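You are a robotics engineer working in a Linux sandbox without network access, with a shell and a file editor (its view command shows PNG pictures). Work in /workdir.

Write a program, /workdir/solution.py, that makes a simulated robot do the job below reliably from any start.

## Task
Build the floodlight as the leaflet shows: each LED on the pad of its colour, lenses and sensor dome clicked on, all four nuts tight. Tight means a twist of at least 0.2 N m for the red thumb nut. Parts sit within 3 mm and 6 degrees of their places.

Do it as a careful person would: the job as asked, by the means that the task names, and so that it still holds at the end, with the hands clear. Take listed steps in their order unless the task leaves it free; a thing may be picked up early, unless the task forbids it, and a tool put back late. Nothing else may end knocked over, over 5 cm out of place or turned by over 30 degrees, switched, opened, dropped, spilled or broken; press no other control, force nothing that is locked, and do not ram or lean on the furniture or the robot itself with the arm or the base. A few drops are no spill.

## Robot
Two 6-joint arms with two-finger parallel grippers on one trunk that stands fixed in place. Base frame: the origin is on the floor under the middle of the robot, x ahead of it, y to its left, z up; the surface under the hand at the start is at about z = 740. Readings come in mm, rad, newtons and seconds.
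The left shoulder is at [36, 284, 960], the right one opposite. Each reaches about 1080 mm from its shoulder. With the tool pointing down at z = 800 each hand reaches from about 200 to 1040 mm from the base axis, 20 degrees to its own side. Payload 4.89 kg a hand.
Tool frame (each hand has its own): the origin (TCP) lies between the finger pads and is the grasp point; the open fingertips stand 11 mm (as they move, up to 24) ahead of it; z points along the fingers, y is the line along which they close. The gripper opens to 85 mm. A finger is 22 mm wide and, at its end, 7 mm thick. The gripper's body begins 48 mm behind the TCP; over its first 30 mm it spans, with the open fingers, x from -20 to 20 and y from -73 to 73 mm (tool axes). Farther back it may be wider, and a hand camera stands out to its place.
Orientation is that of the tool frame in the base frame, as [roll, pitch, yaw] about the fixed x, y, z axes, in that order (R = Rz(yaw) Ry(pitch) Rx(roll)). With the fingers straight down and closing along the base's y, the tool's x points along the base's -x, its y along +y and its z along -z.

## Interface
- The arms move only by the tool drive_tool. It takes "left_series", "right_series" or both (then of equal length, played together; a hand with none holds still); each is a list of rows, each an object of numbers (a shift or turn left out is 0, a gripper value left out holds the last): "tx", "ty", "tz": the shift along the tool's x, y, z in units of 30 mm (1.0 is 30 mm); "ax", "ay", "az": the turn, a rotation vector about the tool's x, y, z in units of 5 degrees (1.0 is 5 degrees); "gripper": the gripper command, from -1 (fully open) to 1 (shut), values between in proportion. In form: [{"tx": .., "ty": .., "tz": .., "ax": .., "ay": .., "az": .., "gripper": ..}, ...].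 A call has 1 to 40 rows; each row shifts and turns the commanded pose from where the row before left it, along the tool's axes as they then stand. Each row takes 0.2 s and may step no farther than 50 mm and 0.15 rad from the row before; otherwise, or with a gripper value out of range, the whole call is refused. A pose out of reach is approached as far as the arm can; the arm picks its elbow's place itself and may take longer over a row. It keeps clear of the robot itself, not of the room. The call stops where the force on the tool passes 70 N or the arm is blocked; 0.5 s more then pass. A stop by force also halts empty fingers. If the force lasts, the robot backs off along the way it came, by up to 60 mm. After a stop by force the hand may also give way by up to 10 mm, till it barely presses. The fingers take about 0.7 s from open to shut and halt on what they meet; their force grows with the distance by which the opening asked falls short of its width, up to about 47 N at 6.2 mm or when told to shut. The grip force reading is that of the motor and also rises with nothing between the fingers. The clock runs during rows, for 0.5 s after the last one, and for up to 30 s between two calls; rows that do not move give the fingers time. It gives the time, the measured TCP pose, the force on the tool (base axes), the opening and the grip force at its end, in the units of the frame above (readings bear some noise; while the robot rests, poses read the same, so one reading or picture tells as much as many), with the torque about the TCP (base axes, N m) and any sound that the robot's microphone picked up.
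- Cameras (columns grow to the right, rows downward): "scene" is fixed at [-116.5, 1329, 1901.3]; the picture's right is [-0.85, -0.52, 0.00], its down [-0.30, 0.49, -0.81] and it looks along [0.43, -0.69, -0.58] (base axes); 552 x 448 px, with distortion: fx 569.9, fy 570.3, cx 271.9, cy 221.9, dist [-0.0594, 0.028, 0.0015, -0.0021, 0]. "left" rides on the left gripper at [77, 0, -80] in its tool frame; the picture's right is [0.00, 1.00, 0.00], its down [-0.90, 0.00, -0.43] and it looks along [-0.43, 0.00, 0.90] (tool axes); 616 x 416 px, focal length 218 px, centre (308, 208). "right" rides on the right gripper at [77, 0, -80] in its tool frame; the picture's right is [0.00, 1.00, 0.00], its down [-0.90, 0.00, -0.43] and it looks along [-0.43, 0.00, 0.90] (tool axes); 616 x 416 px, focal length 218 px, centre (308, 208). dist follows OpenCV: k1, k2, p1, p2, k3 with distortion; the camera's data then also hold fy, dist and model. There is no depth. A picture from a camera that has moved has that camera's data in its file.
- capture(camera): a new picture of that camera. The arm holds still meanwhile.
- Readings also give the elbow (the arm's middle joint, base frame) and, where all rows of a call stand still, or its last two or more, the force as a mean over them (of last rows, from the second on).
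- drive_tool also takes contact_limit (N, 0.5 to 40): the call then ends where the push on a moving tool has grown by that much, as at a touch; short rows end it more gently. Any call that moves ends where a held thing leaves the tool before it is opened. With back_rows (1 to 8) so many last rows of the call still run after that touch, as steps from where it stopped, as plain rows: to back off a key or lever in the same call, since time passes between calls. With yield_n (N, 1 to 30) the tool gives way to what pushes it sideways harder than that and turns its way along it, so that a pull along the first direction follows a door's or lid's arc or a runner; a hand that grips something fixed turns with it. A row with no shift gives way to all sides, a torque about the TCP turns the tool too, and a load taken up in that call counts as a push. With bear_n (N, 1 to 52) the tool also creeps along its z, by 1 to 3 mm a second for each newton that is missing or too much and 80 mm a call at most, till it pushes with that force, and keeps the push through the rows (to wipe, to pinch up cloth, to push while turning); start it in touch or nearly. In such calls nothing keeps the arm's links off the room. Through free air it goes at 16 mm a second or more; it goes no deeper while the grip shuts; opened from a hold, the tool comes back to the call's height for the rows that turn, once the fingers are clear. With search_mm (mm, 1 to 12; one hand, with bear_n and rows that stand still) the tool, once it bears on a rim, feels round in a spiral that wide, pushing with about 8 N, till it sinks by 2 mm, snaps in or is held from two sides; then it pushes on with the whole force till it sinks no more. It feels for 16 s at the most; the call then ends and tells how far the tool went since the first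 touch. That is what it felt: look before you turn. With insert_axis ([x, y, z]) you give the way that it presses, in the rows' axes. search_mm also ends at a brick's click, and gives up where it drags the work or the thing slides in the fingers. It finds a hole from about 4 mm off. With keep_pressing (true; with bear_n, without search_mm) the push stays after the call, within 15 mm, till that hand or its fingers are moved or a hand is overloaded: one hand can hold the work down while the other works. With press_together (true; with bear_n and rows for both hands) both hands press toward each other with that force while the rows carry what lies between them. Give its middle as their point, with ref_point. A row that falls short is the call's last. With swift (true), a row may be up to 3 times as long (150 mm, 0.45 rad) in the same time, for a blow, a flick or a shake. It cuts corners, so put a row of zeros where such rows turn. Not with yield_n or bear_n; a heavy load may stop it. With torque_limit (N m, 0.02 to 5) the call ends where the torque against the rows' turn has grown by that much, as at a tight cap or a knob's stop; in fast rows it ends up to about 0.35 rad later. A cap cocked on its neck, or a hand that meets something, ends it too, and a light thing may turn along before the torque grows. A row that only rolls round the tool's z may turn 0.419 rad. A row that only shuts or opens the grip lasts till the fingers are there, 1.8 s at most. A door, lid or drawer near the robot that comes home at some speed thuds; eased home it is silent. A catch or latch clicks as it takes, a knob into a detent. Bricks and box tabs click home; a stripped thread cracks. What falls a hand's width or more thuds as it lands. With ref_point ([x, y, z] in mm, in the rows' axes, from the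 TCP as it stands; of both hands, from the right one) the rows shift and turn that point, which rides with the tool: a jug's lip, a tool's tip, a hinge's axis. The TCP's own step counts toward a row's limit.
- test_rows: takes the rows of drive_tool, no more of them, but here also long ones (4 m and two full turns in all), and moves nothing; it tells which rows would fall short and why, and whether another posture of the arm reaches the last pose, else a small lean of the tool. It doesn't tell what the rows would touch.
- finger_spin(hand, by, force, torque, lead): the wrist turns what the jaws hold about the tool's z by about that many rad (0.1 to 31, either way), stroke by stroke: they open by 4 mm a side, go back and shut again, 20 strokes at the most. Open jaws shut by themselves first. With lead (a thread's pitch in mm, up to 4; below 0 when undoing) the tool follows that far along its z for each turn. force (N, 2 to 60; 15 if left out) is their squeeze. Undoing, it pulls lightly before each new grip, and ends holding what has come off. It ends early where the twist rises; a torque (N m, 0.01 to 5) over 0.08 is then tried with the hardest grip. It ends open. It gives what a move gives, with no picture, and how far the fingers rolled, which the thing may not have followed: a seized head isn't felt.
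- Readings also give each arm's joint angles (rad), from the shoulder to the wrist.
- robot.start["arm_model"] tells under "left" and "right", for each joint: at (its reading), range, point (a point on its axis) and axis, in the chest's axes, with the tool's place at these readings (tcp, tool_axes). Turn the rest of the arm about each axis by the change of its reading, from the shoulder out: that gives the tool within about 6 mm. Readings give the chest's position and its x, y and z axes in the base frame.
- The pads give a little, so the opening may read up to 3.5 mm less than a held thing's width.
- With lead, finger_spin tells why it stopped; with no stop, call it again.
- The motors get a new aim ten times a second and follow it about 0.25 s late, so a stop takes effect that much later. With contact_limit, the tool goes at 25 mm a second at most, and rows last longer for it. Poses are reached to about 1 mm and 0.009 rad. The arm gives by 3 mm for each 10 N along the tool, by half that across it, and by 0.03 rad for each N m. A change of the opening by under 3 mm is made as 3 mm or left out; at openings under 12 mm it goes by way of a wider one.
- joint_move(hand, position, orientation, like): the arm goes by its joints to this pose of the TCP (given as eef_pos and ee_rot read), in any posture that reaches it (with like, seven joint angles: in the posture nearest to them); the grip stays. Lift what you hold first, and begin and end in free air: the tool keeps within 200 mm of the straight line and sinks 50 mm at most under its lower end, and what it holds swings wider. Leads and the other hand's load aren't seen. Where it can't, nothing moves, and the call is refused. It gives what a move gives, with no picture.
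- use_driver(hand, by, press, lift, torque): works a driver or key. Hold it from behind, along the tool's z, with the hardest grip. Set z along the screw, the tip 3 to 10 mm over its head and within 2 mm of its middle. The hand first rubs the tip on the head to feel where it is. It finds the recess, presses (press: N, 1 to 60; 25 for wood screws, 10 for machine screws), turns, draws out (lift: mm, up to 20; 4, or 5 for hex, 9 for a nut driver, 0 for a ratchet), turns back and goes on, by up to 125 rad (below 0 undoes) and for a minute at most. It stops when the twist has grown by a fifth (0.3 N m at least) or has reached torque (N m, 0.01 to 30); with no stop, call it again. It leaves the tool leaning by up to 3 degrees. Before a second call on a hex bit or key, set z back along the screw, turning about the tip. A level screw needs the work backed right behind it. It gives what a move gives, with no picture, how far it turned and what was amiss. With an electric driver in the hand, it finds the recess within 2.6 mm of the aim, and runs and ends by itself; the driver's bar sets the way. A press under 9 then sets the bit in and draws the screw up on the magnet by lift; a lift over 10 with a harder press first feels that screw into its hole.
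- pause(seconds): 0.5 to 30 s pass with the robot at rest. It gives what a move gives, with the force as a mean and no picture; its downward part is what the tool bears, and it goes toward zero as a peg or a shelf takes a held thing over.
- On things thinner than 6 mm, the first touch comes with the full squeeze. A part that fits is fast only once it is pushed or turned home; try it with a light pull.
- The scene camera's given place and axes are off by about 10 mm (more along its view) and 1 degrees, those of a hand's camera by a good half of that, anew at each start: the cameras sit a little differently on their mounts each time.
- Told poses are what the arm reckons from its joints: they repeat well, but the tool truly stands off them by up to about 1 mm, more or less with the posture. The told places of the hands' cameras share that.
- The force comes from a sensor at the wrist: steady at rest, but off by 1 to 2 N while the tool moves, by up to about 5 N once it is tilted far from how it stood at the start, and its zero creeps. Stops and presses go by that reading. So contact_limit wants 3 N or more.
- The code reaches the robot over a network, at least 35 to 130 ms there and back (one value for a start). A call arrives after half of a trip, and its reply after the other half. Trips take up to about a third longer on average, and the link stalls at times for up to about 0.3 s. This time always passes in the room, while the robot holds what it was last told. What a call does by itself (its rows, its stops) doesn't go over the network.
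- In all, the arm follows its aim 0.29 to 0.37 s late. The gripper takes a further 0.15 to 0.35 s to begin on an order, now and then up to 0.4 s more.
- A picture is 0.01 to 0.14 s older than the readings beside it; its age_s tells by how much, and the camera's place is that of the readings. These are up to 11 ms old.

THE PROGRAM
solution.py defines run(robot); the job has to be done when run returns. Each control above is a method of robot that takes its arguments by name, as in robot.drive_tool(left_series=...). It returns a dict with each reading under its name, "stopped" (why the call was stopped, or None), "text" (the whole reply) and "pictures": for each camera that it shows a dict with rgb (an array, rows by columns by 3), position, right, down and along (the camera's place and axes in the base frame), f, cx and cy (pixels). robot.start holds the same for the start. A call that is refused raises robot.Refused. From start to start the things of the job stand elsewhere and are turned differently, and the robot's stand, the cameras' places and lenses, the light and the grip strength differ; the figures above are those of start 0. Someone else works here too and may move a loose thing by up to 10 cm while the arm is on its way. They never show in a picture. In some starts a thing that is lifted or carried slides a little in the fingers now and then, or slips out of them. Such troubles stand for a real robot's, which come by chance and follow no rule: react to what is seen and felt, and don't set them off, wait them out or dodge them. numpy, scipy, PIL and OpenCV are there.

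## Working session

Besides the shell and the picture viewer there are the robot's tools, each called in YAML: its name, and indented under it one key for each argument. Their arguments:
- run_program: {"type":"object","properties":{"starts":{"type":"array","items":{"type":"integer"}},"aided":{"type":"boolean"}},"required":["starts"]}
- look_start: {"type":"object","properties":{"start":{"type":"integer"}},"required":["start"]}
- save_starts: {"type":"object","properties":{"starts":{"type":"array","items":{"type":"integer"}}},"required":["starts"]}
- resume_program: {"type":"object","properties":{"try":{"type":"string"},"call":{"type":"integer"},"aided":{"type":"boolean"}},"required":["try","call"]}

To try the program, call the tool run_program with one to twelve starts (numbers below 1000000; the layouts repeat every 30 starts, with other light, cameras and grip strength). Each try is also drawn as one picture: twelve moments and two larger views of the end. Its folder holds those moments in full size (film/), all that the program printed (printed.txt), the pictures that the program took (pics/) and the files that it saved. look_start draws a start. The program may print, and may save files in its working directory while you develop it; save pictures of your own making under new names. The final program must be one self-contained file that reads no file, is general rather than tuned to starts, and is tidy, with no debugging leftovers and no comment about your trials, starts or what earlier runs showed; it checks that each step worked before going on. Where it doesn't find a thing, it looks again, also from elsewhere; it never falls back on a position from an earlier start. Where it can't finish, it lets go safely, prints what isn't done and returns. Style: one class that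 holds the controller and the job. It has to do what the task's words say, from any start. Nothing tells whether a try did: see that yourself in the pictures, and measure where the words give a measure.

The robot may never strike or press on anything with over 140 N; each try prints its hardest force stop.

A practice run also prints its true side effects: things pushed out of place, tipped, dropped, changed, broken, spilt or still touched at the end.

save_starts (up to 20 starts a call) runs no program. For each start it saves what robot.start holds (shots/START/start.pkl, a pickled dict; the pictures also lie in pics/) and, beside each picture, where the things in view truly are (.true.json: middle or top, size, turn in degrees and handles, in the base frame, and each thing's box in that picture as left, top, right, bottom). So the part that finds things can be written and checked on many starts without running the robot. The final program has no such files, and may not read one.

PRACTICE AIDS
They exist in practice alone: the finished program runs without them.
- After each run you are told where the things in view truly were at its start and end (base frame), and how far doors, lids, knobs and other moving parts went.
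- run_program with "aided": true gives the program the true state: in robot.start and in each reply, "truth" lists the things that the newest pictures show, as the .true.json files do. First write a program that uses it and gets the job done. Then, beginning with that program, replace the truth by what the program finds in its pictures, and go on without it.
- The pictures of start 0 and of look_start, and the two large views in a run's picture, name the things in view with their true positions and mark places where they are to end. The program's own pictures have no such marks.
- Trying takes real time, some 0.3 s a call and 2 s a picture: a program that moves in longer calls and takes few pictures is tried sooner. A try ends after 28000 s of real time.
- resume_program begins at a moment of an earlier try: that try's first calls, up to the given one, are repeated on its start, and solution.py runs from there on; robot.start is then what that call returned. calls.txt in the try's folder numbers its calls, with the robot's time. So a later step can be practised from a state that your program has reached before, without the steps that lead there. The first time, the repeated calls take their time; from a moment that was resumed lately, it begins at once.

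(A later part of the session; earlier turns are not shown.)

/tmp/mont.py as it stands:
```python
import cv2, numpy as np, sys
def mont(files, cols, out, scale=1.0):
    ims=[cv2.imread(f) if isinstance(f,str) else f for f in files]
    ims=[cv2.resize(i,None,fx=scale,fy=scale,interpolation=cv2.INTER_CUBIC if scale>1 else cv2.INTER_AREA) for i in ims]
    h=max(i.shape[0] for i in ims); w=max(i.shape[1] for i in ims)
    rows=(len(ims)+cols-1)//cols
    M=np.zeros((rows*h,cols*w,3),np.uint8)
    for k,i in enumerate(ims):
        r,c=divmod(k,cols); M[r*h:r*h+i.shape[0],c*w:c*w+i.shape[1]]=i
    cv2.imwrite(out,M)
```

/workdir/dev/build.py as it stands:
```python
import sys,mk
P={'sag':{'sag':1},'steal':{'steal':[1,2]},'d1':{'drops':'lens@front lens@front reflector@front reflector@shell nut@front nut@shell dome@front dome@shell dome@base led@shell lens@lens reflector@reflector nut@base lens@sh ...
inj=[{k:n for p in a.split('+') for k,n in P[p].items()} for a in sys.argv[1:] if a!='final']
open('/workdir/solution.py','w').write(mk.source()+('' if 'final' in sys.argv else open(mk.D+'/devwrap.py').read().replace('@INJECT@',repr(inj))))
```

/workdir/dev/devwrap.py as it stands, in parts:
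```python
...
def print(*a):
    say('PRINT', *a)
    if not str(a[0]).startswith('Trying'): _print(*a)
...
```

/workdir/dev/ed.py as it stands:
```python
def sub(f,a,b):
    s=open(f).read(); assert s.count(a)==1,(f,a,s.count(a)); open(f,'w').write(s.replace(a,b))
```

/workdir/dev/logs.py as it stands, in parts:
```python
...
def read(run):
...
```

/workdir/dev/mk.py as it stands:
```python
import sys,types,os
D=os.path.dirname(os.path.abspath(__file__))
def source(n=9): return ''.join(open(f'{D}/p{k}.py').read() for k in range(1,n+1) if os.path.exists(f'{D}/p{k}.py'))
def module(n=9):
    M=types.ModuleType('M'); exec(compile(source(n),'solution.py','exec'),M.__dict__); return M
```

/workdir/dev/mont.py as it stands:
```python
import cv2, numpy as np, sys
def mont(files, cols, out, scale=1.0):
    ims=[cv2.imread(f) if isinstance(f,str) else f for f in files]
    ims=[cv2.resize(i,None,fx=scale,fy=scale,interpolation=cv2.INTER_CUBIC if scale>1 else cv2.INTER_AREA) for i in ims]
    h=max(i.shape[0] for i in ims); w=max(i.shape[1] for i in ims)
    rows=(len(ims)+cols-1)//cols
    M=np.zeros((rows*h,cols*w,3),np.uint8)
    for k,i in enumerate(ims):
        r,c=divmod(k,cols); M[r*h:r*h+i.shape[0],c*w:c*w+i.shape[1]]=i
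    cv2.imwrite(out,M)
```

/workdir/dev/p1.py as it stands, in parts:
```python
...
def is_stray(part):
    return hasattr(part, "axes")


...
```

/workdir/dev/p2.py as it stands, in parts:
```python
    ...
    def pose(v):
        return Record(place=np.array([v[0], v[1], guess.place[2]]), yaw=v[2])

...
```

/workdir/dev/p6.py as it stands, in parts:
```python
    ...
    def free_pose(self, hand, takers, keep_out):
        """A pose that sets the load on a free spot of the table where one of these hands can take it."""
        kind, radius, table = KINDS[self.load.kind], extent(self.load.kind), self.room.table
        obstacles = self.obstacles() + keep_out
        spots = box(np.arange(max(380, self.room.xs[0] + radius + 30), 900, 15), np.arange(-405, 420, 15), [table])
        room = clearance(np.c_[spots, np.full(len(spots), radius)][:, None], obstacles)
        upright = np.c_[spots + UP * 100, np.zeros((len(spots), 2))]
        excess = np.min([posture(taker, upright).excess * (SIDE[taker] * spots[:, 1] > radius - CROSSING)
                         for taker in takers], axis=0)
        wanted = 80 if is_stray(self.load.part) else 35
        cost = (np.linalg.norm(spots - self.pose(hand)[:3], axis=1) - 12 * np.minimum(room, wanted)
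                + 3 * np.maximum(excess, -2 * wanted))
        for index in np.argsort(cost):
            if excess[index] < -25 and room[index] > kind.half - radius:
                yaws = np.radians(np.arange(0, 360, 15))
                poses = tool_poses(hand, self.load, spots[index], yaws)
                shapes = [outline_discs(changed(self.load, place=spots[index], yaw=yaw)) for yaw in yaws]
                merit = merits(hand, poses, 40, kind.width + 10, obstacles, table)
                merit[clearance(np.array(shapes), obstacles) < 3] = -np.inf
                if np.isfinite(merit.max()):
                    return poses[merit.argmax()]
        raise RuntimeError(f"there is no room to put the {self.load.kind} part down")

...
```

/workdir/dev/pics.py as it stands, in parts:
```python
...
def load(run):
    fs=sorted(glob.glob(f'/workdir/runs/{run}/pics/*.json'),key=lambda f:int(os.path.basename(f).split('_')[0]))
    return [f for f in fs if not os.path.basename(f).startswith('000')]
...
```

```bash
cd /workdir/runs/032_start218 && n=$(grep -n "front part does not go" trace.txt | head -1 | cut -d: -f1); sed -n "$((n-26)),$((n+1))p" trace.txt | cut -c1-210; echo ------; grep -n "again.*dome\|> pick.*dome\|did not close\|INJECT\|put_down" trace.txt | tail -22 | cut -c1-230
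```

```text
   fit 132 n 5 at [799.22, -283.59, 740.0] d [-0.3, 0.13] dyaw -0.01 sc 0.77
  657 1145s r drive_ 2  [798.6, -283.5, 799.3] F [-1.0, 0.8, 0.7] w 33.8   
  658 1146s r drive_ 2  [799.1, -284.3, 799.4] F [-0.8, 0.5, 0.7] w 33.8   
  659 1147s r drive_ 2  [799.9, -283.0, 799.3] F [-1.2, 0.7, 0.7] w 33.8   
  660 1148s r drive_ 2  [798.7, -283.4, 799.3] F [-0.7, 0.1, 0.3] w 33.8   
  661 1150s r drive_ 7 {'contact_limit': 4} [798.9, -283.4, 769.0] F [-0.3, 0.6, 1.3] w 33.8   
  662 1151s r drive_ 1  [799.1, -284.2, 769.1] F [-1.2, 0.6, 0.6] w 20.1   
   view 133 call 663
< load [0.12, 0.0, -29.05] 1.521
> set_in right ('front', [750.3, -85.3, 816.01])
  664 1154s r drive_ 13  [750.2, -86.0, 893.4] F [-0.6, 0.2, -2.3] w 20.1   
   view 134 call 665
   drift 133 134 0.0
> feel right [750.19, -85.31, 845.06, 0.05, 0.01] 23.0
  666 1156s r drive_ 6 {'contact_limit': 4} [750.5, -85.7, 868.7] F [-0.5, 0.4, -1.7] w 20.1   
  667 1157s r drive_ 2  [750.0, -84.9, 868.0] F [-1.0, 0.2, -1.9] w 20.1   
  668 1158s r drive_ 2  [750.6, -85.7, 868.3] F [-1.0, 0.1, -2.1] w 20.1   
  669 1159s r drive_ 2  [750.2, -85.1, 868.7] F [-0.3, 0.0, -2.0] w 20.1   
  670 1162s r drive_ 19 {'contact_limit': 4} [749.9, -85.4, 860.1] F [-0.6, 0.3, -1.4] w 20.1 stopped in row 8 (right hand): the force on the tool changed by as muc  
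< feel 14.99 miss [-0.29, -0.09, -0.0]
  671 1163s r drive_ 4 {'bear_n': 10} [750.5, -84.9, 859.2] F [-1.2, -0.5, 6.5] w 20.1   
  672 1164s r drive_ 1  [750.0, -85.2, 859.1] F [-0.3, 0.3, 4.2] w 20.1   
  673 1165s r drive_ 1  [750.1, -85.2, 859.2] F [-0.9, 0.5, 1.4] w 20.1   
  674 1182s r drive_ 4 {'bear_n': 10, 'search_mm': 3} [750.2, -86.4, 855.1] F [-1.4, -0.9, 6.7] w 20.1   
  675 1182s r drive_ 1  [750.0, -86.4, 855.3] F [-0.3, 1.5, 3.0] w 20.1   
  676 1183s r drive_ 1  [750.2, -87.0, 855.7] F [-1.0, 1.4, 1.7] w 20.1   
! set_in the front part does not go into its seat
PRINT Trying again: the front part does not go into its seat.
------
1635:! pick the fingers did not close on the dome part
1636:PRINT Trying again: the fingers did not close on the dome part.
1650:   again 248 dome near [758.27, -267.18, 755.0] -> ([770.3, -276.01, 755.0], 'tilt 90', 'stray', 24) TRUE [] 4s
1652:> pick ('right', 'dome', [765.3, -276.19, 773.7, -0.0, 0.0], 44.0, 11.1, 0.0)
1661:> put_down right . .
1683:   again 254 dome near [769.77, -270.33, 740.2] -> ([770.02, -271.83, 755.0], 'tilt 90', 'stray', 22) TRUE [] 4s
1685:> pick ('right', 'dome', [770.55, -272.03, 772.87, -0.0, -0.3], 44.0, 6.5, 0.0)
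1698:> put_down right . .
1722:   again 260 dome near [770.04, -269.93, 739.8] -> ([770.89, -271.39, 755.0], 'tilt 90', 'stray', 22) TRUE [] 4s
1724:> pick ('right', 'dome', [760.37, -271.6, 772.87, -0.0, 0.3], 44.0, 6.4, 0.0)
1734:> put_down right . .
1758:   again 266 dome near [755.07, -269.71, 740.0] -> ([755.62, -272.49, 755.0], 'tilt 90', 'stray', 23) TRUE [] 4s
1760:> pick ('right', 'dome', [763.92, -274.53, 768.03, -0.13, -0.8], 44.0, 25.2, 1.57)
1775:> put_down right . .
1798:   again 272 dome near [769.75, -270.45, 741.51] -> ([765.24, -271.53, 740.0], 'tilt 0', 'upright', 29) TRUE [] 4s
1806:> pick ('right', 'dome', [765.24, -271.53, 767.7, 0.26, 0.0], 44.0, 11.8, 0.0)
1819:   INJECT dome
1824:PRINT Trying again: the dome part has slipped out of the fingers.
1845:   again 281 dome near [749.73, -87.2, 841.9] -> ([750.41, -260.01, 740.0], 'tilt 0', 'upright', 22) TRUE [] 4s
1857:   again 286 dome near [750.41, -260.01, 740.0] -> ([750.4, -259.85, 740.0], 'tilt 0', 'upright', 27) TRUE [] 4s
1858:PRINT Trying again: the dome part did not sit right.
1866:> pick ('right', 'dome', [750.4, -259.85, 767.7, 0.39, 0.0], 44.0, 11.7, 0.0)
```

```bash
cd /workdir/runs/032_start218 && grep -n "again.*dome\|> pick.*dome\|did not close\|INJECT dome\|> push_aside" trace.txt | head -22 | cut -c1-170; cd ../../dev; cat logs.py | head -30; grep -h "front part does not go" ../runs/02[4-8]*/trace.txt ../runs/032*/trace.txt | grep -c '^!'; python - <<'E'
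import glob,re
for f in sorted(glob.glob('/workdir/runs/02[4-8]*/trace.txt')+glob.glob('/workdir/runs/032*/trace.txt')):
    L=open(f).read().split('\n'); o=[]
    for i,l in enumerate(L):
        if l.startswith("> set_in") and 'front' in l:
            s=''
            for m in L[i+1:i+30]:
                if m.startswith('< feel'): s+=m.split()[2]
                if 'search_mm' in m: s+='S'
                if m.startswith('!'): s+='!' if 'seat' in m else 'x'; break
                if m.startswith('> check'): break
            o.append(s)
    print(f.split('/')[-2][-3:],*o,end=' | ')
E
```

```text
1116:   again 169 dome near [895.0, -62.0, 762.0] -> ([891.24, -64.26, 740.0], 'tilt 0', 'upright', 27) TRUE [] 5s
1418:> pick ('right', 'dome', [891.24, -64.26, 767.7, 0.26, 0.0], 44.0, 10.0, 0.0)
1430:   INJECT dome
1435:PRINT Trying again: the dome part has slipped out of the fingers.
1456:   again 209 dome near [749.84, -87.4, 842.8] -> ([935.56, -85.56, 755.0], 'tilt 90', 'stray', 9) TRUE [] 4s
1468:   again 214 dome near [923.56, -85.84, 755.0] -> ([936.29, -85.92, 755.0], 'tilt 90', 'stray', 19) TRUE [] 3s
1470:> pick ('right', 'dome', [921.58, -85.83, 772.44, -0.0, 0.15], 44.0, 6.3, 0.0)
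1505:   again 220 dome near [784.76, -270.58, 738.8] -> ([784.77, -272.18, 755.0], 'tilt 90', 'stray', 22) TRUE [] 4s
1507:> pick ('right', 'dome', [779.77, -272.2, 773.7, -0.0, 0.0], 44.0, 11.9, 0.0)
1538:   again 226 dome near [785.36, -269.61, 739.9] -> ([785.56, -267.43, 755.0], 'tilt 90', 'stray', 24) TRUE [] 4s
1540:> pick ('right', 'dome', [786.09, -267.47, 772.87, -0.0, -0.3], 44.0, 7.3, 0.0)
1569:   again 232 dome near [785.23, -269.98, 739.9] -> ([785.23, -269.85, 755.0], 'tilt 90', 'stray', 24) TRUE [] 4s
1571:> pick ('right', 'dome', [774.71, -269.81, 772.87, -0.0, 0.3], 44.0, 7.2, 0.0)
1600:   again 238 dome near [769.84, -269.82, 740.1] -> ([770.23, -269.29, 755.0], 'tilt 90', 'stray', 22) TRUE [] 4s
1602:> pick ('right', 'dome', [777.62, -274.51, 768.03, -0.39, -0.8], 44.0, 22.8, 1.57)
1611:! pick the fingers did not close on the dome part
1612:PRINT Trying again: the fingers did not close on the dome part.
1626:   again 243 dome near [758.23, -269.5, 755.0] -> ([770.26, -267.57, 755.0], 'tilt 90', 'stray', 23) TRUE [] 4s
1628:> pick ('right', 'dome', [777.66, -272.54, 768.03, -0.39, -0.8], 44.0, 11.8, 1.57)
1635:! pick the fingers did not close on the dome part
1636:PRINT Trying again: the fingers did not close on the dome part.
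1650:   again 248 dome near [758.27, -267.18, 755.0] -> ([770.3, -276.01, 755.0], 'tilt 90', 'stray', 24) TRUE [] 4s
import pickle,glob,cv2,numpy as np,sys,types
import mk
from mont import mont
np.set_printoptions(suppress=True,linewidth=200,precision=2)
M=mk.module(); R=M.Record
A=[]
def read(run):
    L=[e for f in sorted(glob.glob(f'/workdir/runs/{run}/log*.pkl')) for e in pickle.load(open(f,'rb'))]; V={}; F=[]; A.clear()
    for e in L:
        if e[0]=='view':
            _,i,h,p,tcp,tool,op,mount,truth,call,cur=e
            V[i]=R(raw=(p,h,tcp,tool,op,mount),truth=truth,call=call,cur=cur,hand=h,tcp=tcp)
        elif e[0]=='again': A.append(R(idxs=e[1],name=e[2],near=e[3],loose=e[4],fitted=e[5],room=e[6],base=e[7],res=e[8]))
        else: F.append(R(idx=e[1],edges=e[2],guess=e[3],span=e[4],swing=e[5],res=e[6],cur=e[7]))
    return V,F
def view(V,i,f=None):
    p,h,tcp,tool,op,mount=V[i].raw; p=dict(p); p['rgb']=cv2.imdecode(p['rgb'],-1)
    v=M.register(M.make_view(p,h,tcp,tool,op),mount); v.rgb=p['rgb']
    return v
def draw(v,edges,f,half=32,sc=5,text='',at=None):
    c=M.project(v,M.placed(np.concatenate([b for b,_ in edges]).mean(0),f) if at is None else at); A=np.array([[sc,0,(half-c[0])*sc],[0,sc,(half-c[1])*sc]],float)
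    im=cv2.warpAffine(v.rgb[:,:,::-1],A,(int(2*half*sc),)*2,flags=cv2.INTER_CUBIC)
    for t in M.outlines([v],edges,f):
        for p in M.project(v,M.placed(t.points,f))[::2]: cv2.circle(im,tuple((A@[*p,1]).round().astype(int).tolist()),1,(0,255,0),-1)
    cv2.putText(im,text,(3,15),0,0.5,(0,255,255),1); return im
if __name__=='__main__':
    V,F=read(sys.argv[1]); ims=[]; half=int(sys.argv[2])
    for a in sys.argv[3:]:
        i=int(a.rstrip('c')); fs=[f for f in F if f.idx==i]; f=fs[0] if a.endswith('c') else fs[-1]
        ims.append(draw(view(V,i),f.edges,f.res,half,160/half if half<60 else 240/half,'%d %.2f'%(i,f.res.score)))
1
105 0.08 | 106 x x | 107 x | 108 -0.20 | 111 -0.29 | 112 -0.21 | 113 -0.01 | 114 0.28 | 115 | 116 | 117 x -0.12 | 118 -0.22 | 119 | 120 x 0.18 | 121 -0.31 | 122 -0.02 | 123 | 124 | 137 0.20 | 141 x x | 142 -0.10 | 145 | 146 | 149 -0.00 | 153 x | 154 x | 200 0.09 | 201 -0.30 | 202 0.01 | 203 -0.21 | 204 -0.01 | 205 15.50 | 206 0.09 | 207 -0.28 | 208 -0.01 | 209 0.29 | 160 -0.12 | 161 -0.02 | 164 -0.03 | 165 x | 166 x | 167 x x | 215 0.19 | 216 x | 218 14.99S! x 12.79S | 
```

```bash
cd /workdir/dev && export OMP_NUM_THREADS=1 OPENBLAS_NUM_THREADS=1 && python - <<'E'
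from ed import sub
sub('p6.py','''        wanted = 80 if is_stray(self.load.part) else 35
        cost = (np.linalg.norm(spots - self.pose(hand)[:3], axis=1) - 12 * np.minimum(room, wanted)
                + 3 * np.maximum(excess, -2 * wanted))
''','''        spare_room, spare_reach = (80, 200) if is_stray(self.load.part) else (35, 70)
        cost = (np.linalg.norm(spots - self.pose(hand)[:3], axis=1) - 12 * np.minimum(room, spare_room)
                + 3 * np.maximum(excess, -spare_reach))
''')
E
cat p2.py p3.py
```

```text
# ---------------------------------------------------------------- fitting outlines

SOUND_MATCH = 0.4


def smooth_shade(view, name):
    return blurred(shade(view.colour, name), 0.6)


def outlines(views, edges, thing):
    """Points along the outlines that each view should show of a thing, with their normals there."""
    traces = []
    for view in views:
        for body, name in edges:
            pixels = project(view, placed(body, thing))
            order = cv2.convexHull(pixels.astype(np.float32), returnPoints=False)[:, 0]
            order = np.r_[order, order[0]]
            steps = np.diff(pixels[order], axis=0)
            run = np.r_[0, np.cumsum(np.linalg.norm(steps, axis=1))]
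            stops = np.linspace(0, run[-1], int(np.clip(run[-1] / 2, 12, 120)) + 2)[1:-1]
            points = np.array([np.interp(stops, run, column) for column in body[order].T]).T
            normals = unit(steps[np.searchsorted(run, stops) - 1])[:, ::-1] * [1, -1]
            traces.append(Record(view=view, points=points, normals=normals, name=name,
                                 picture=smooth_shade(view, name)))
    return traces


def contrast(trace, pixels, reach=0.8):
    """How much stronger the shade is inside the outline than outside, and where that can be seen."""
    def read(image, at, how):
        return cv2.remap(image, at.astype(np.float32), None, how)

    inside, outside = (read(trace.picture, pixels + s * trace.normals, cv2.INTER_CUBIC) for s in (-reach, reach))
    return inside - outside, read(trace.view.clear, pixels, cv2.INTER_NEAREST) > 0


def search(views, edges, guess, span, swing):
    """The best match on a grid of shifts and turns round a guess, then on a finer grid round that match."""
    traces = outlines(views, edges, guess)
    for trace in traces:
        depth = (placed(trace.points, guess) - trace.view.place) @ trace.view.axes[:, 2]
        trace.scale = trace.view.focal / np.maximum(depth, 50)[:, None]
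    radius = max(np.linalg.norm(body[:, :2], axis=1).max() for body, _ in edges)
    step = max(span / 20, min(1 / np.mean([trace.scale.mean() for trace in traces]), 1.0))
    best = guess
    for _ in range(2):
        offsets = np.arange(-np.ceil(span / step), np.ceil(span / step) + 1) * step
        shifts = box(offsets, offsets, [0.0])
        turns = np.ceil(swing * radius / (1.5 * step))
        matches = []
        for yaw in best.yaw + np.arange(-turns, turns + 1) * swing / max(turns, 1):
            total = seen = 0
            for trace in traces:
                points = placed(trace.points, Record(place=best.place, yaw=yaw)) + shifts[:, None]
                strength, valid = contrast(trace, project(trace.view, points), 0.6 + 0.7 * step * trace.scale)
                total, seen = total + (np.tanh(strength / 0.12) * valid).sum(1), seen + valid.sum(1)
            score = total / np.maximum(seen, 0.7 * seen.max() + 1)
            matches.append(Record(score=score.max(), place=best.place + shifts[score.argmax()], yaw=yaw))
        best = max(matches, key=lambda match: match.score)
        span, swing, step = 1.5 * step, min(swing, 2 * step / radius), step / 3
    return best


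def fit(views, edges, guess, span, swing=0.0):
    """The level pose near a guess, at its height, in which a thing's outlines match the views.

    The score is the share of the outlines in sight that is matched by an edge.
    """
    def pose(v):
        return Record(place=np.array([v[0], v[1], guess.place[2]]), yaw=v[2])

    def misses(v):
        return np.concatenate([((project(t.view, placed(t.points, pose(v))) - t.found) * t.normals).sum(1) * t.weight
                               for t in traces] + [(v - start) * [0.1, 0.1, 1 if swing else 1e4]])

    coarse = search(views, edges, guess, span, swing)
    values = start = np.r_[coarse.place[:2], coarse.yaw]
    traces = outlines(views, edges, coarse)
    for width in (2.0, 1.5, 1.5):
        offsets = np.arange(-width, width + 0.01, 0.125)
        for trace in traces:
            pixels = project(trace.view, placed(trace.points, pose(values)))
            strength, valid = contrast(trace, pixels + offsets[:, None, None] * trace.normals)
            peak = strength.argmax(0)
            trace.found, trace.valid = pixels + offsets[peak, None] * trace.normals, valid.all(0)
            inner = (peak > 0) & (peak < len(offsets) - 1)
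            trace.weight = np.clip(strength.max(0) / 0.06, 0, 1) * trace.valid * inner
        values = least_squares(misses, values, loss="cauchy", f_scale=0.5, x_scale="jac").x
    weight, valid = (np.concatenate([getattr(t, name) for t in traces]) for name in ("weight", "valid"))
    matched = (weight > 0.4) & (np.abs(misses(values)[:len(weight)]) < 0.8 * weight)
    found = pose(values)
    found.score = matched.sum() / max(valid.sum(), 0.35 * len(valid))
    return found


def drift(before, after, part):
    """By how many pixels the outlines of a held part have moved between two views."""
    lags, shifts = np.arange(-12, 12.01, 0.25), []
    for trace in outlines([before], KINDS[part.kind].edges, part):
        pixels = project(before, placed(trace.points, part)) + lags[:, None, None] * trace.normals
        old, valid = contrast(trace, pixels)
        trace.picture = smooth_shade(after, trace.name)
        old, new = (np.tanh(np.abs(edge) / 0.12) * valid for edge in (old, contrast(trace, pixels)[0]))
        core = old[32:-32] - old[32:-32].mean(0)
        match = np.array([(core * new[k:k + len(core)]).sum(0) for k in range(65)])
        match = uniform_filter1d(match, match.shape[1] // 6, axis=1, mode="wrap")
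        shifts += list(np.abs(lags[16 + match.argmax(0)])[valid[44:53].all(0)])
    return np.median(shifts)


def steepest(views, place, count):
    """The views that show a place from most nearly above."""
    def slant(view):
        u, v = np.round(project(view, place)).astype(int)
        shown = 20 < u < view.clear.shape[1] - 20 and 15 < v < view.clear.shape[0] - 15 and view.clear[v, u]
        return np.linalg.norm(view.place - place) ** 2 / (view.place[2] - place[2]) + (0 if shown else 1e5)

    return sorted(views, key=slant)[:count]


# ---------------------------------------------------------------- finding things on the table

MAP_STEP = 2.0
MAP_XS, MAP_YS = np.arange(200, 1250, MAP_STEP), np.arange(-760, 760, MAP_STEP)


def mosaic(views, height):
    """All views laid on one level plane, the steepest counting most; what none shows looks like table."""
    total, weights = np.full((len(MAP_XS), len(MAP_YS), 3), 1e-5, np.float32), 1e-5
    for view in views:
        colour, valid = flatten(view, MAP_XS, MAP_YS, height)
        aside = np.add.outer((MAP_XS - view.place[0]) ** 2, (MAP_YS - view.place[1]) ** 2)
        weight = (valid / (1 + aside / (view.place[2] - height) ** 2) ** 6).astype(np.float32)[..., None]
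        total, weights = total + colour * weight, weights + weight
    return total / weights, weights[..., 0] > 2e-4


def on_table(room, margin):
    return np.outer((MAP_XS > room.xs[0] + margin) & (MAP_XS < room.xs[1] - margin),
                    (MAP_YS > room.ys[0] + margin) & (MAP_YS < room.ys[1] - margin))


def find_room(views, table):
    """The table's bounds and the foot of the leaflet that stands on it."""
    colour, seen = mosaic(views, table + 3)
    colour = cv2.blur(colour, (3, 3))
    bare = cv2.morphologyEx((has(colour, "table") & seen).astype(np.uint8), cv2.MORPH_OPEN, np.ones((9, 9)))
    xs, ys = MAP_XS[bare.sum(1) * MAP_STEP > 250], MAP_YS[bare.sum(0) * MAP_STEP > 250]
    if len(xs) < 100 or len(ys) < 100:
        return None
    room = Record(table=table, xs=(xs[0], xs[-1]), ys=(ys[0], ys[-1]))
    paper = (has(colour, "white") & on_table(room, 20)).astype(np.uint8)
    _, labels, stats, _ = cv2.connectedComponentsWithStats(cv2.morphologyEx(paper, cv2.MORPH_OPEN, np.ones((3, 3))))
    wide = [k for k in range(1, len(stats)) if stats[k, cv2.CC_STAT_WIDTH] * MAP_STEP > 300]
    if not wide:
        return None
    rows, columns = np.nonzero(labels == max(wide, key=lambda k: stats[k, cv2.CC_STAT_AREA]))
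    foot = np.nonzero(np.bincount(rows) * MAP_STEP > 120)[0][0]
    ys = MAP_YS[columns[(rows >= foot) & (rows < foot + 45)]]
    room.leaflet = Record(x=MAP_XS[foot], ys=(min(ys.min(), ys.max() - LEAFLET_WIDTH),
                                              max(ys.max(), ys.min() + LEAFLET_WIDTH)))
    return room


def candidates(name, colour, room):
    """Places on a mosaic that look like a kind of part, the best first."""
    kind = KINDS[name]
    large = name in LARGE
    cells = np.ceil(kind.zones[-1][2] * (1.42 if large else 1) / MAP_STEP)
    offsets = np.arange(-cells, cells + 1) * MAP_STEP
    grid = np.stack(np.meshgrid(offsets, offsets, indexing="ij"), -1)
    yaws = np.radians(np.arange(0, 90, 4.5)) if large else [0.0]
    classes = [has(colour, zone[0]).astype(np.float32) for zone in kind.zones]
    scores = []
    for yaw in yaws:
        distance = np.linalg.norm(grid @ about_z(yaw)[:2, :2], np.inf if large else 2, axis=-1)
        masks = [((distance >= inner) & (distance <= outer)).astype(np.float32) for _, inner, outer in kind.zones]
        scores.append(np.prod([cv2.filter2D(c, -1, m / m.sum()) for c, m in zip(classes, masks)], axis=0))
    score = np.max(scores, axis=0) * on_table(room, 12)
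    for _ in range(kind.count + 4):
        i, j = np.unravel_index(score.argmax(), score.shape)
        if score[i, j] < (0.35 if large else 0.5):
            return
        yield Record(place=np.array([MAP_XS[i], MAP_YS[j], room.table]), score=score[i, j],
                     yaw=yaws[np.argmax([s[i, j] for s in scores])])
        cv2.circle(score, (int(j), int(i)), int(1.7 * kind.half / MAP_STEP), 0, -1)


def find_parts(views, room, base, names):
    """The parts of these kinds that stand upright on the table."""
    views = masked(views, [placed(body, base) for body in base_bodies()] + [leaflet_body(room.leaflet, room.table)])
    parts = []
    for name in names:
        kind, found = KINDS[name], []
        for guess in candidates(name, mosaic(views, room.table + kind.level)[0], room):
            best = steepest(views, guess.place + UP * kind.level, 3)
            swing = 0.0 if not kind.square else 0.15 if name in LARGE else QUARTER / 2
            part = fit(best, kind.edges, guess, 32 if name == "shell" else 10, swing)
            if part.score + guess.score > 1.1:
                found.append(changed(part, kind=name, confirmed=False))
                views = masked(views, [placed(body, part) for body in bodies(found[-1])])
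            if len(found) == kind.count:
                break
        parts += found
    return parts


# ---------------------------------------------------------------- finding a part that may lie in any way

SURE_SCORE, LEAST_SCORE = 17.0, 8.0


def unexplained(views, name, parts, room, base):
    """Copies of views without what lies off the table and the known things that might pass for a kind of part."""
    alike = {"reflector": ["reflector", "lens", "nut", "dome"], "dome": ["reflector"], "shell": LARGE, "front": LARGE}
    pieces = [placed(body, part) for part in parts if part.kind in alike.get(name, [name]) for body in bodies(part)]
    pieces += [middle + square(PAD_HALF, 0) for middle, colour in zip(pad_middles(base), base.pads) if colour == name]
    lines = [placed(body, part) for part in parts if part.kind in LARGE + LEDS * (name == "reflector")
             for body in bodies(part) + [body for body, _ in KINDS[part.kind].edges]]
    lines += [placed(square(half, PLATE_TOP + 3), base) for half in (PLATE_HALF - 2, LIP_INSIDE + 1)]
    views = masked(masked(views, lines, filled=False), pieces + [leaflet_body(room.leaflet, room.table)])
    (low, high), margin = np.transpose([room.xs, room.ys]), -15 if name in ("nut", *LEDS) else 12
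    for view in views:
        pixels = np.indices(view.clear.shape[::-1]).T
        rays = np.dstack([(pixels - view.centre) / view.focal, np.ones(view.clear.shape)]) @ view.axes.T
        spots = view.place[:2] + rays[..., :2] * (view.place[2] - room.table) / np.maximum(-rays[..., 2:], 1e-3)
        view.clear &= ((spots > low + margin) & (spots < high - margin)).all(-1)
    return views


def blobs(views, name, near, span, table, count, apart):
    """The spots near a place, well apart, that most views show in the looks of a part."""
    xs, ys = (np.arange(c - span, c + span, MAP_STEP) for c in near[:2])
    size = int(2 * KINDS[name].half / MAP_STEP) | 1
    views = [changed(view, colour=has(view.colour, KINDS[name].looks).astype(np.float32)) for view in views]
    heights = table + np.arange(6, STUD_TOP + 25, 8)
    votes = []
    for height in heights:
        laid = [flatten(view, xs, ys, height) for view in views]
        share = sum(looks * valid for looks, valid in laid) / (sum(valid for _, valid in laid) + 1.0)
        votes.append(cv2.blur(share ** 3, (size, size)))
    best, level = blurred(np.max(votes, axis=0), size / 8), np.argmax(votes, axis=0)
    for _ in range(count):
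        i, j = np.unravel_index(best.argmax(), best.shape)
        if best[i, j] > 0.005:
            yield np.array([xs[i], ys[j], heights[level[i, j]]])
        cv2.circle(best, (int(j), int(i)), int(apart / MAP_STEP), 0, -1)


def evidence(view, name):
    """For each pixel: whether it has a part's looks (1), has not (-1) or is too dark to tell, and the direction
    of an edge there, as a vector of twice its angle."""
    logs = blurred(np.log(view.colour + 0.15), 0.5)
    edges = ((cv2.Sobel(logs, -1, 0, 1) - 1j * cv2.Sobel(logs, -1, 1, 0)) ** 2).mean(-1)
    edges /= (np.abs(edges) + blurred(np.abs(edges), 1.5)) / 2 + 0.05
    shaded = has(view.colour, "dark") & (name in LEDS)
    layers = [np.where(has(view.colour, KINDS[name].looks), 1, shaded - 0.99), edges.real, edges.imag]
    return (np.dstack(layers) * view.clear[..., None]).astype(np.float32)


def agreement(view, mesh, places, axes):
    """For each pose of a mesh: the evidence along its edges, their length in sight, the evidence on the bands
    that have the part's looks, and their area in sight. Pixels are complex numbers here."""
    def read(pixels):
        rows = pixels.reshape(len(pixels), -1)
        values = cv2.remap(view.evidence, rows.real, rows.imag, cv2.INTER_LINEAR)
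        return np.moveaxis(values, -1, 0).reshape(3, *pixels.shape)

    points = places[:, None] + mesh.points.reshape(-1, 3) @ np.swapaxes(axes, 1, 2)
    corners = project(view, points).astype(np.float32).view(np.complex64).reshape(-1, *mesh.points.shape[:2])
    beside = np.roll(corners, 1, 2)
    faces = ((beside[:, 1:] - corners[:, :-1]).conj() * (corners[:, 1:] - beside[:, :-1])).imag / 2
    facing = np.pad(faces > 0, ((0, 0), (1, 1), (0, 0)))
    matched = length = 0
    for start, end, shown in ((corners, beside, facing[:, 1:] | facing[:, :-1]),
                              (corners[:, 1:], corners[:, :-1], (faces > 0) != np.roll(faces > 0, -1, 2))):
        run, (looks, cosine, sine) = (end - start) * shown, read((start + end) / 2)
        along = run ** 2 / (np.abs(run) + 1e-6)
        matched += (along.real * cosine + along.imag * sine).sum((1, 2))
        length += np.abs(run * (looks != 0)).sum((1, 2))
    middles = (corners + beside) / 2
    looks = read((middles[:, 1:] + middles[:, :-1]) / 2)[0] * faces.clip(0) * mesh.marked
    scale = ((places - view.place) @ view.axes[:, 2] / view.focal).clip(0, 1)
    return np.array([matched, length, looks.sum((1, 2)) * scale, np.abs(looks).sum((1, 2)) * scale]) * scale


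def find_stray(views, name, spots, floors):
    """The pose that agrees best with the views, by ever smaller random steps from ever fewer guesses.

    The guesses compete in groups of one tilt. Those that rest on a floor keep their tilt, and are preferred.
    """
    def rated(guess):
        places = guess.middle - guess.axes[..., 2] * kind.height / 2
        points = places[:, None] + surface(name)[::2] @ np.swapaxes(guess.axes, 1, 2)
        aside, over = gaps(np.pad(points, ((0, 0), (0, 0), (0, 1))), floors)
        sunk = np.where(aside < 0, over, -1e3).max((1, 2))
        places[:, 2] += np.where(guess.resting, sunk, sunk.clip(0))
        matched, length, looks, area = sum(agreement(view, mesh, places, guess.axes)
                                           for view in views for mesh in kind.meshes)
        weight = (1 + looks / (area + 100)) * np.where(guess.resting, 0.5, 0.43)
        score = (weight * matched - 0.1 * length + 0.02 * looks) / kind.half
        return changed(guess, place=places, middle=places + guess.axes[..., 2] * kind.height / 2, score=score)

    kind, random, sharp = KINDS[name], np.random.default_rng(0), [evidence(view, name) for view in views]
    rests, free = ((0,), (5, 15, 30)) if name in LARGE else ((0, 61 if name == "reflector" else 90, 180),
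                                                             (10, 40, 90, 140, 170))
    tilts = np.radians(rests + free)
    group, spot, yaw = (grid.ravel() for grid in np.meshgrid(
        range(len(tilts)), range(len(spots)), np.radians(np.arange(0, 360, 24)), indexing="ij"))
    angles = np.c_[yaw, tilts[group], random.uniform(0, QUARTER, len(yaw)) * (group >= len(rests))]
    best = Record(middle=np.array(spots)[spot], axes=Rotation.from_euler("ZYZ", angles).as_matrix(),
                  resting=group < len(rests))
    for steps, reach, sigma, keep in ((15, 6.0, 3.0, 60), (40, 5.0, 2.0, 20), (50, 2.5, 1.0, 4), (90, 0.8, 0.5, 1)):
        views = [changed(view, evidence=blurred(image, sigma)) for view, image in zip(views, sharp)]
        best = rated(best)
        size = (steps, len(best.score), 6)
        for step in reach * random.normal(size=size) * (random.random(size) < 0.4):
            step[best.resting, 3:5] = 0
            trial = rated(changed(best, middle=best.middle + step[:, :3],
                                  axes=turn(step[:, 3:] / kind.half) @ best.axes))
            better = trial.score > best.score
            for key, values in vars(best).items():
                values[better] = getattr(trial, key)[better]
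        ranks = np.argsort(np.argsort(-best.score.reshape(len(tilts), -1))).ravel()
        best = Record(**{key: values[ranks < keep] for key, values in vars(best).items()})
    return Record(kind=name, **{key: values[best.score.argmax()] for key, values in vars(best).items()})


def find_again(views, name, near, parts, room, base):
    """What looks most like a part near a place and is none of the known parts; a stray unless it stands upright
    on the table."""
    kind, views = KINDS[name], unexplained(views, name, parts, room, base)
    spots = [*blobs(views, name, near, 170, room.table, 20, 30), near, *near + ring(50, 0)[::8]]
    spots += [part.place + UP * kind.height / 2 for part in find_parts(views, room, base, [name])]
    floors = block(room.table) + prisms(base, [square(LIP_INSIDE, 0, PLATE_TOP)])
    floors += [row for part in parts if part.kind == "front" for row in prisms(part, bodies(part)[:1])]
    part = find_stray(views, name, spots, floors)
    if part.axes[2, 2] < np.cos(0.1) or part.place[2] > room.table + 2:
        return part
    guess = Record(place=np.r_[part.middle[:2], room.table], yaw=np.arctan2(part.axes[1, 0], part.axes[0, 0]))
    upright = fit(views, kind.edges, guess, 4, 0.1 if kind.square else 0.0)
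    return changed(upright, kind=name, score=part.score, confirmed=True)
```

```bash
cd /workdir/dev && export OMP_NUM_THREADS=1 OPENBLAS_NUM_THREADS=1 && python t_sim.py 2 "[0]" 3 8 && python build.py final && mkdir -p old6 && cp p?.py old6/ && awk 'length>120' ../solution.py | wc -l && wc -l ../solution.py && (python -m pyflakes ../solution.py 2>&1 | head -5)
```

```text
3 0 ok 850>810 7s len720,20/0.0 dom945,40/0.3 ref982,432/0.1 ref986,91/0.3 len688,-227/0.0
8 0 ok 750>750 2s len945,-559/0.1
0
1800 ../solution.py
python3.13: No module named pyflakes
```

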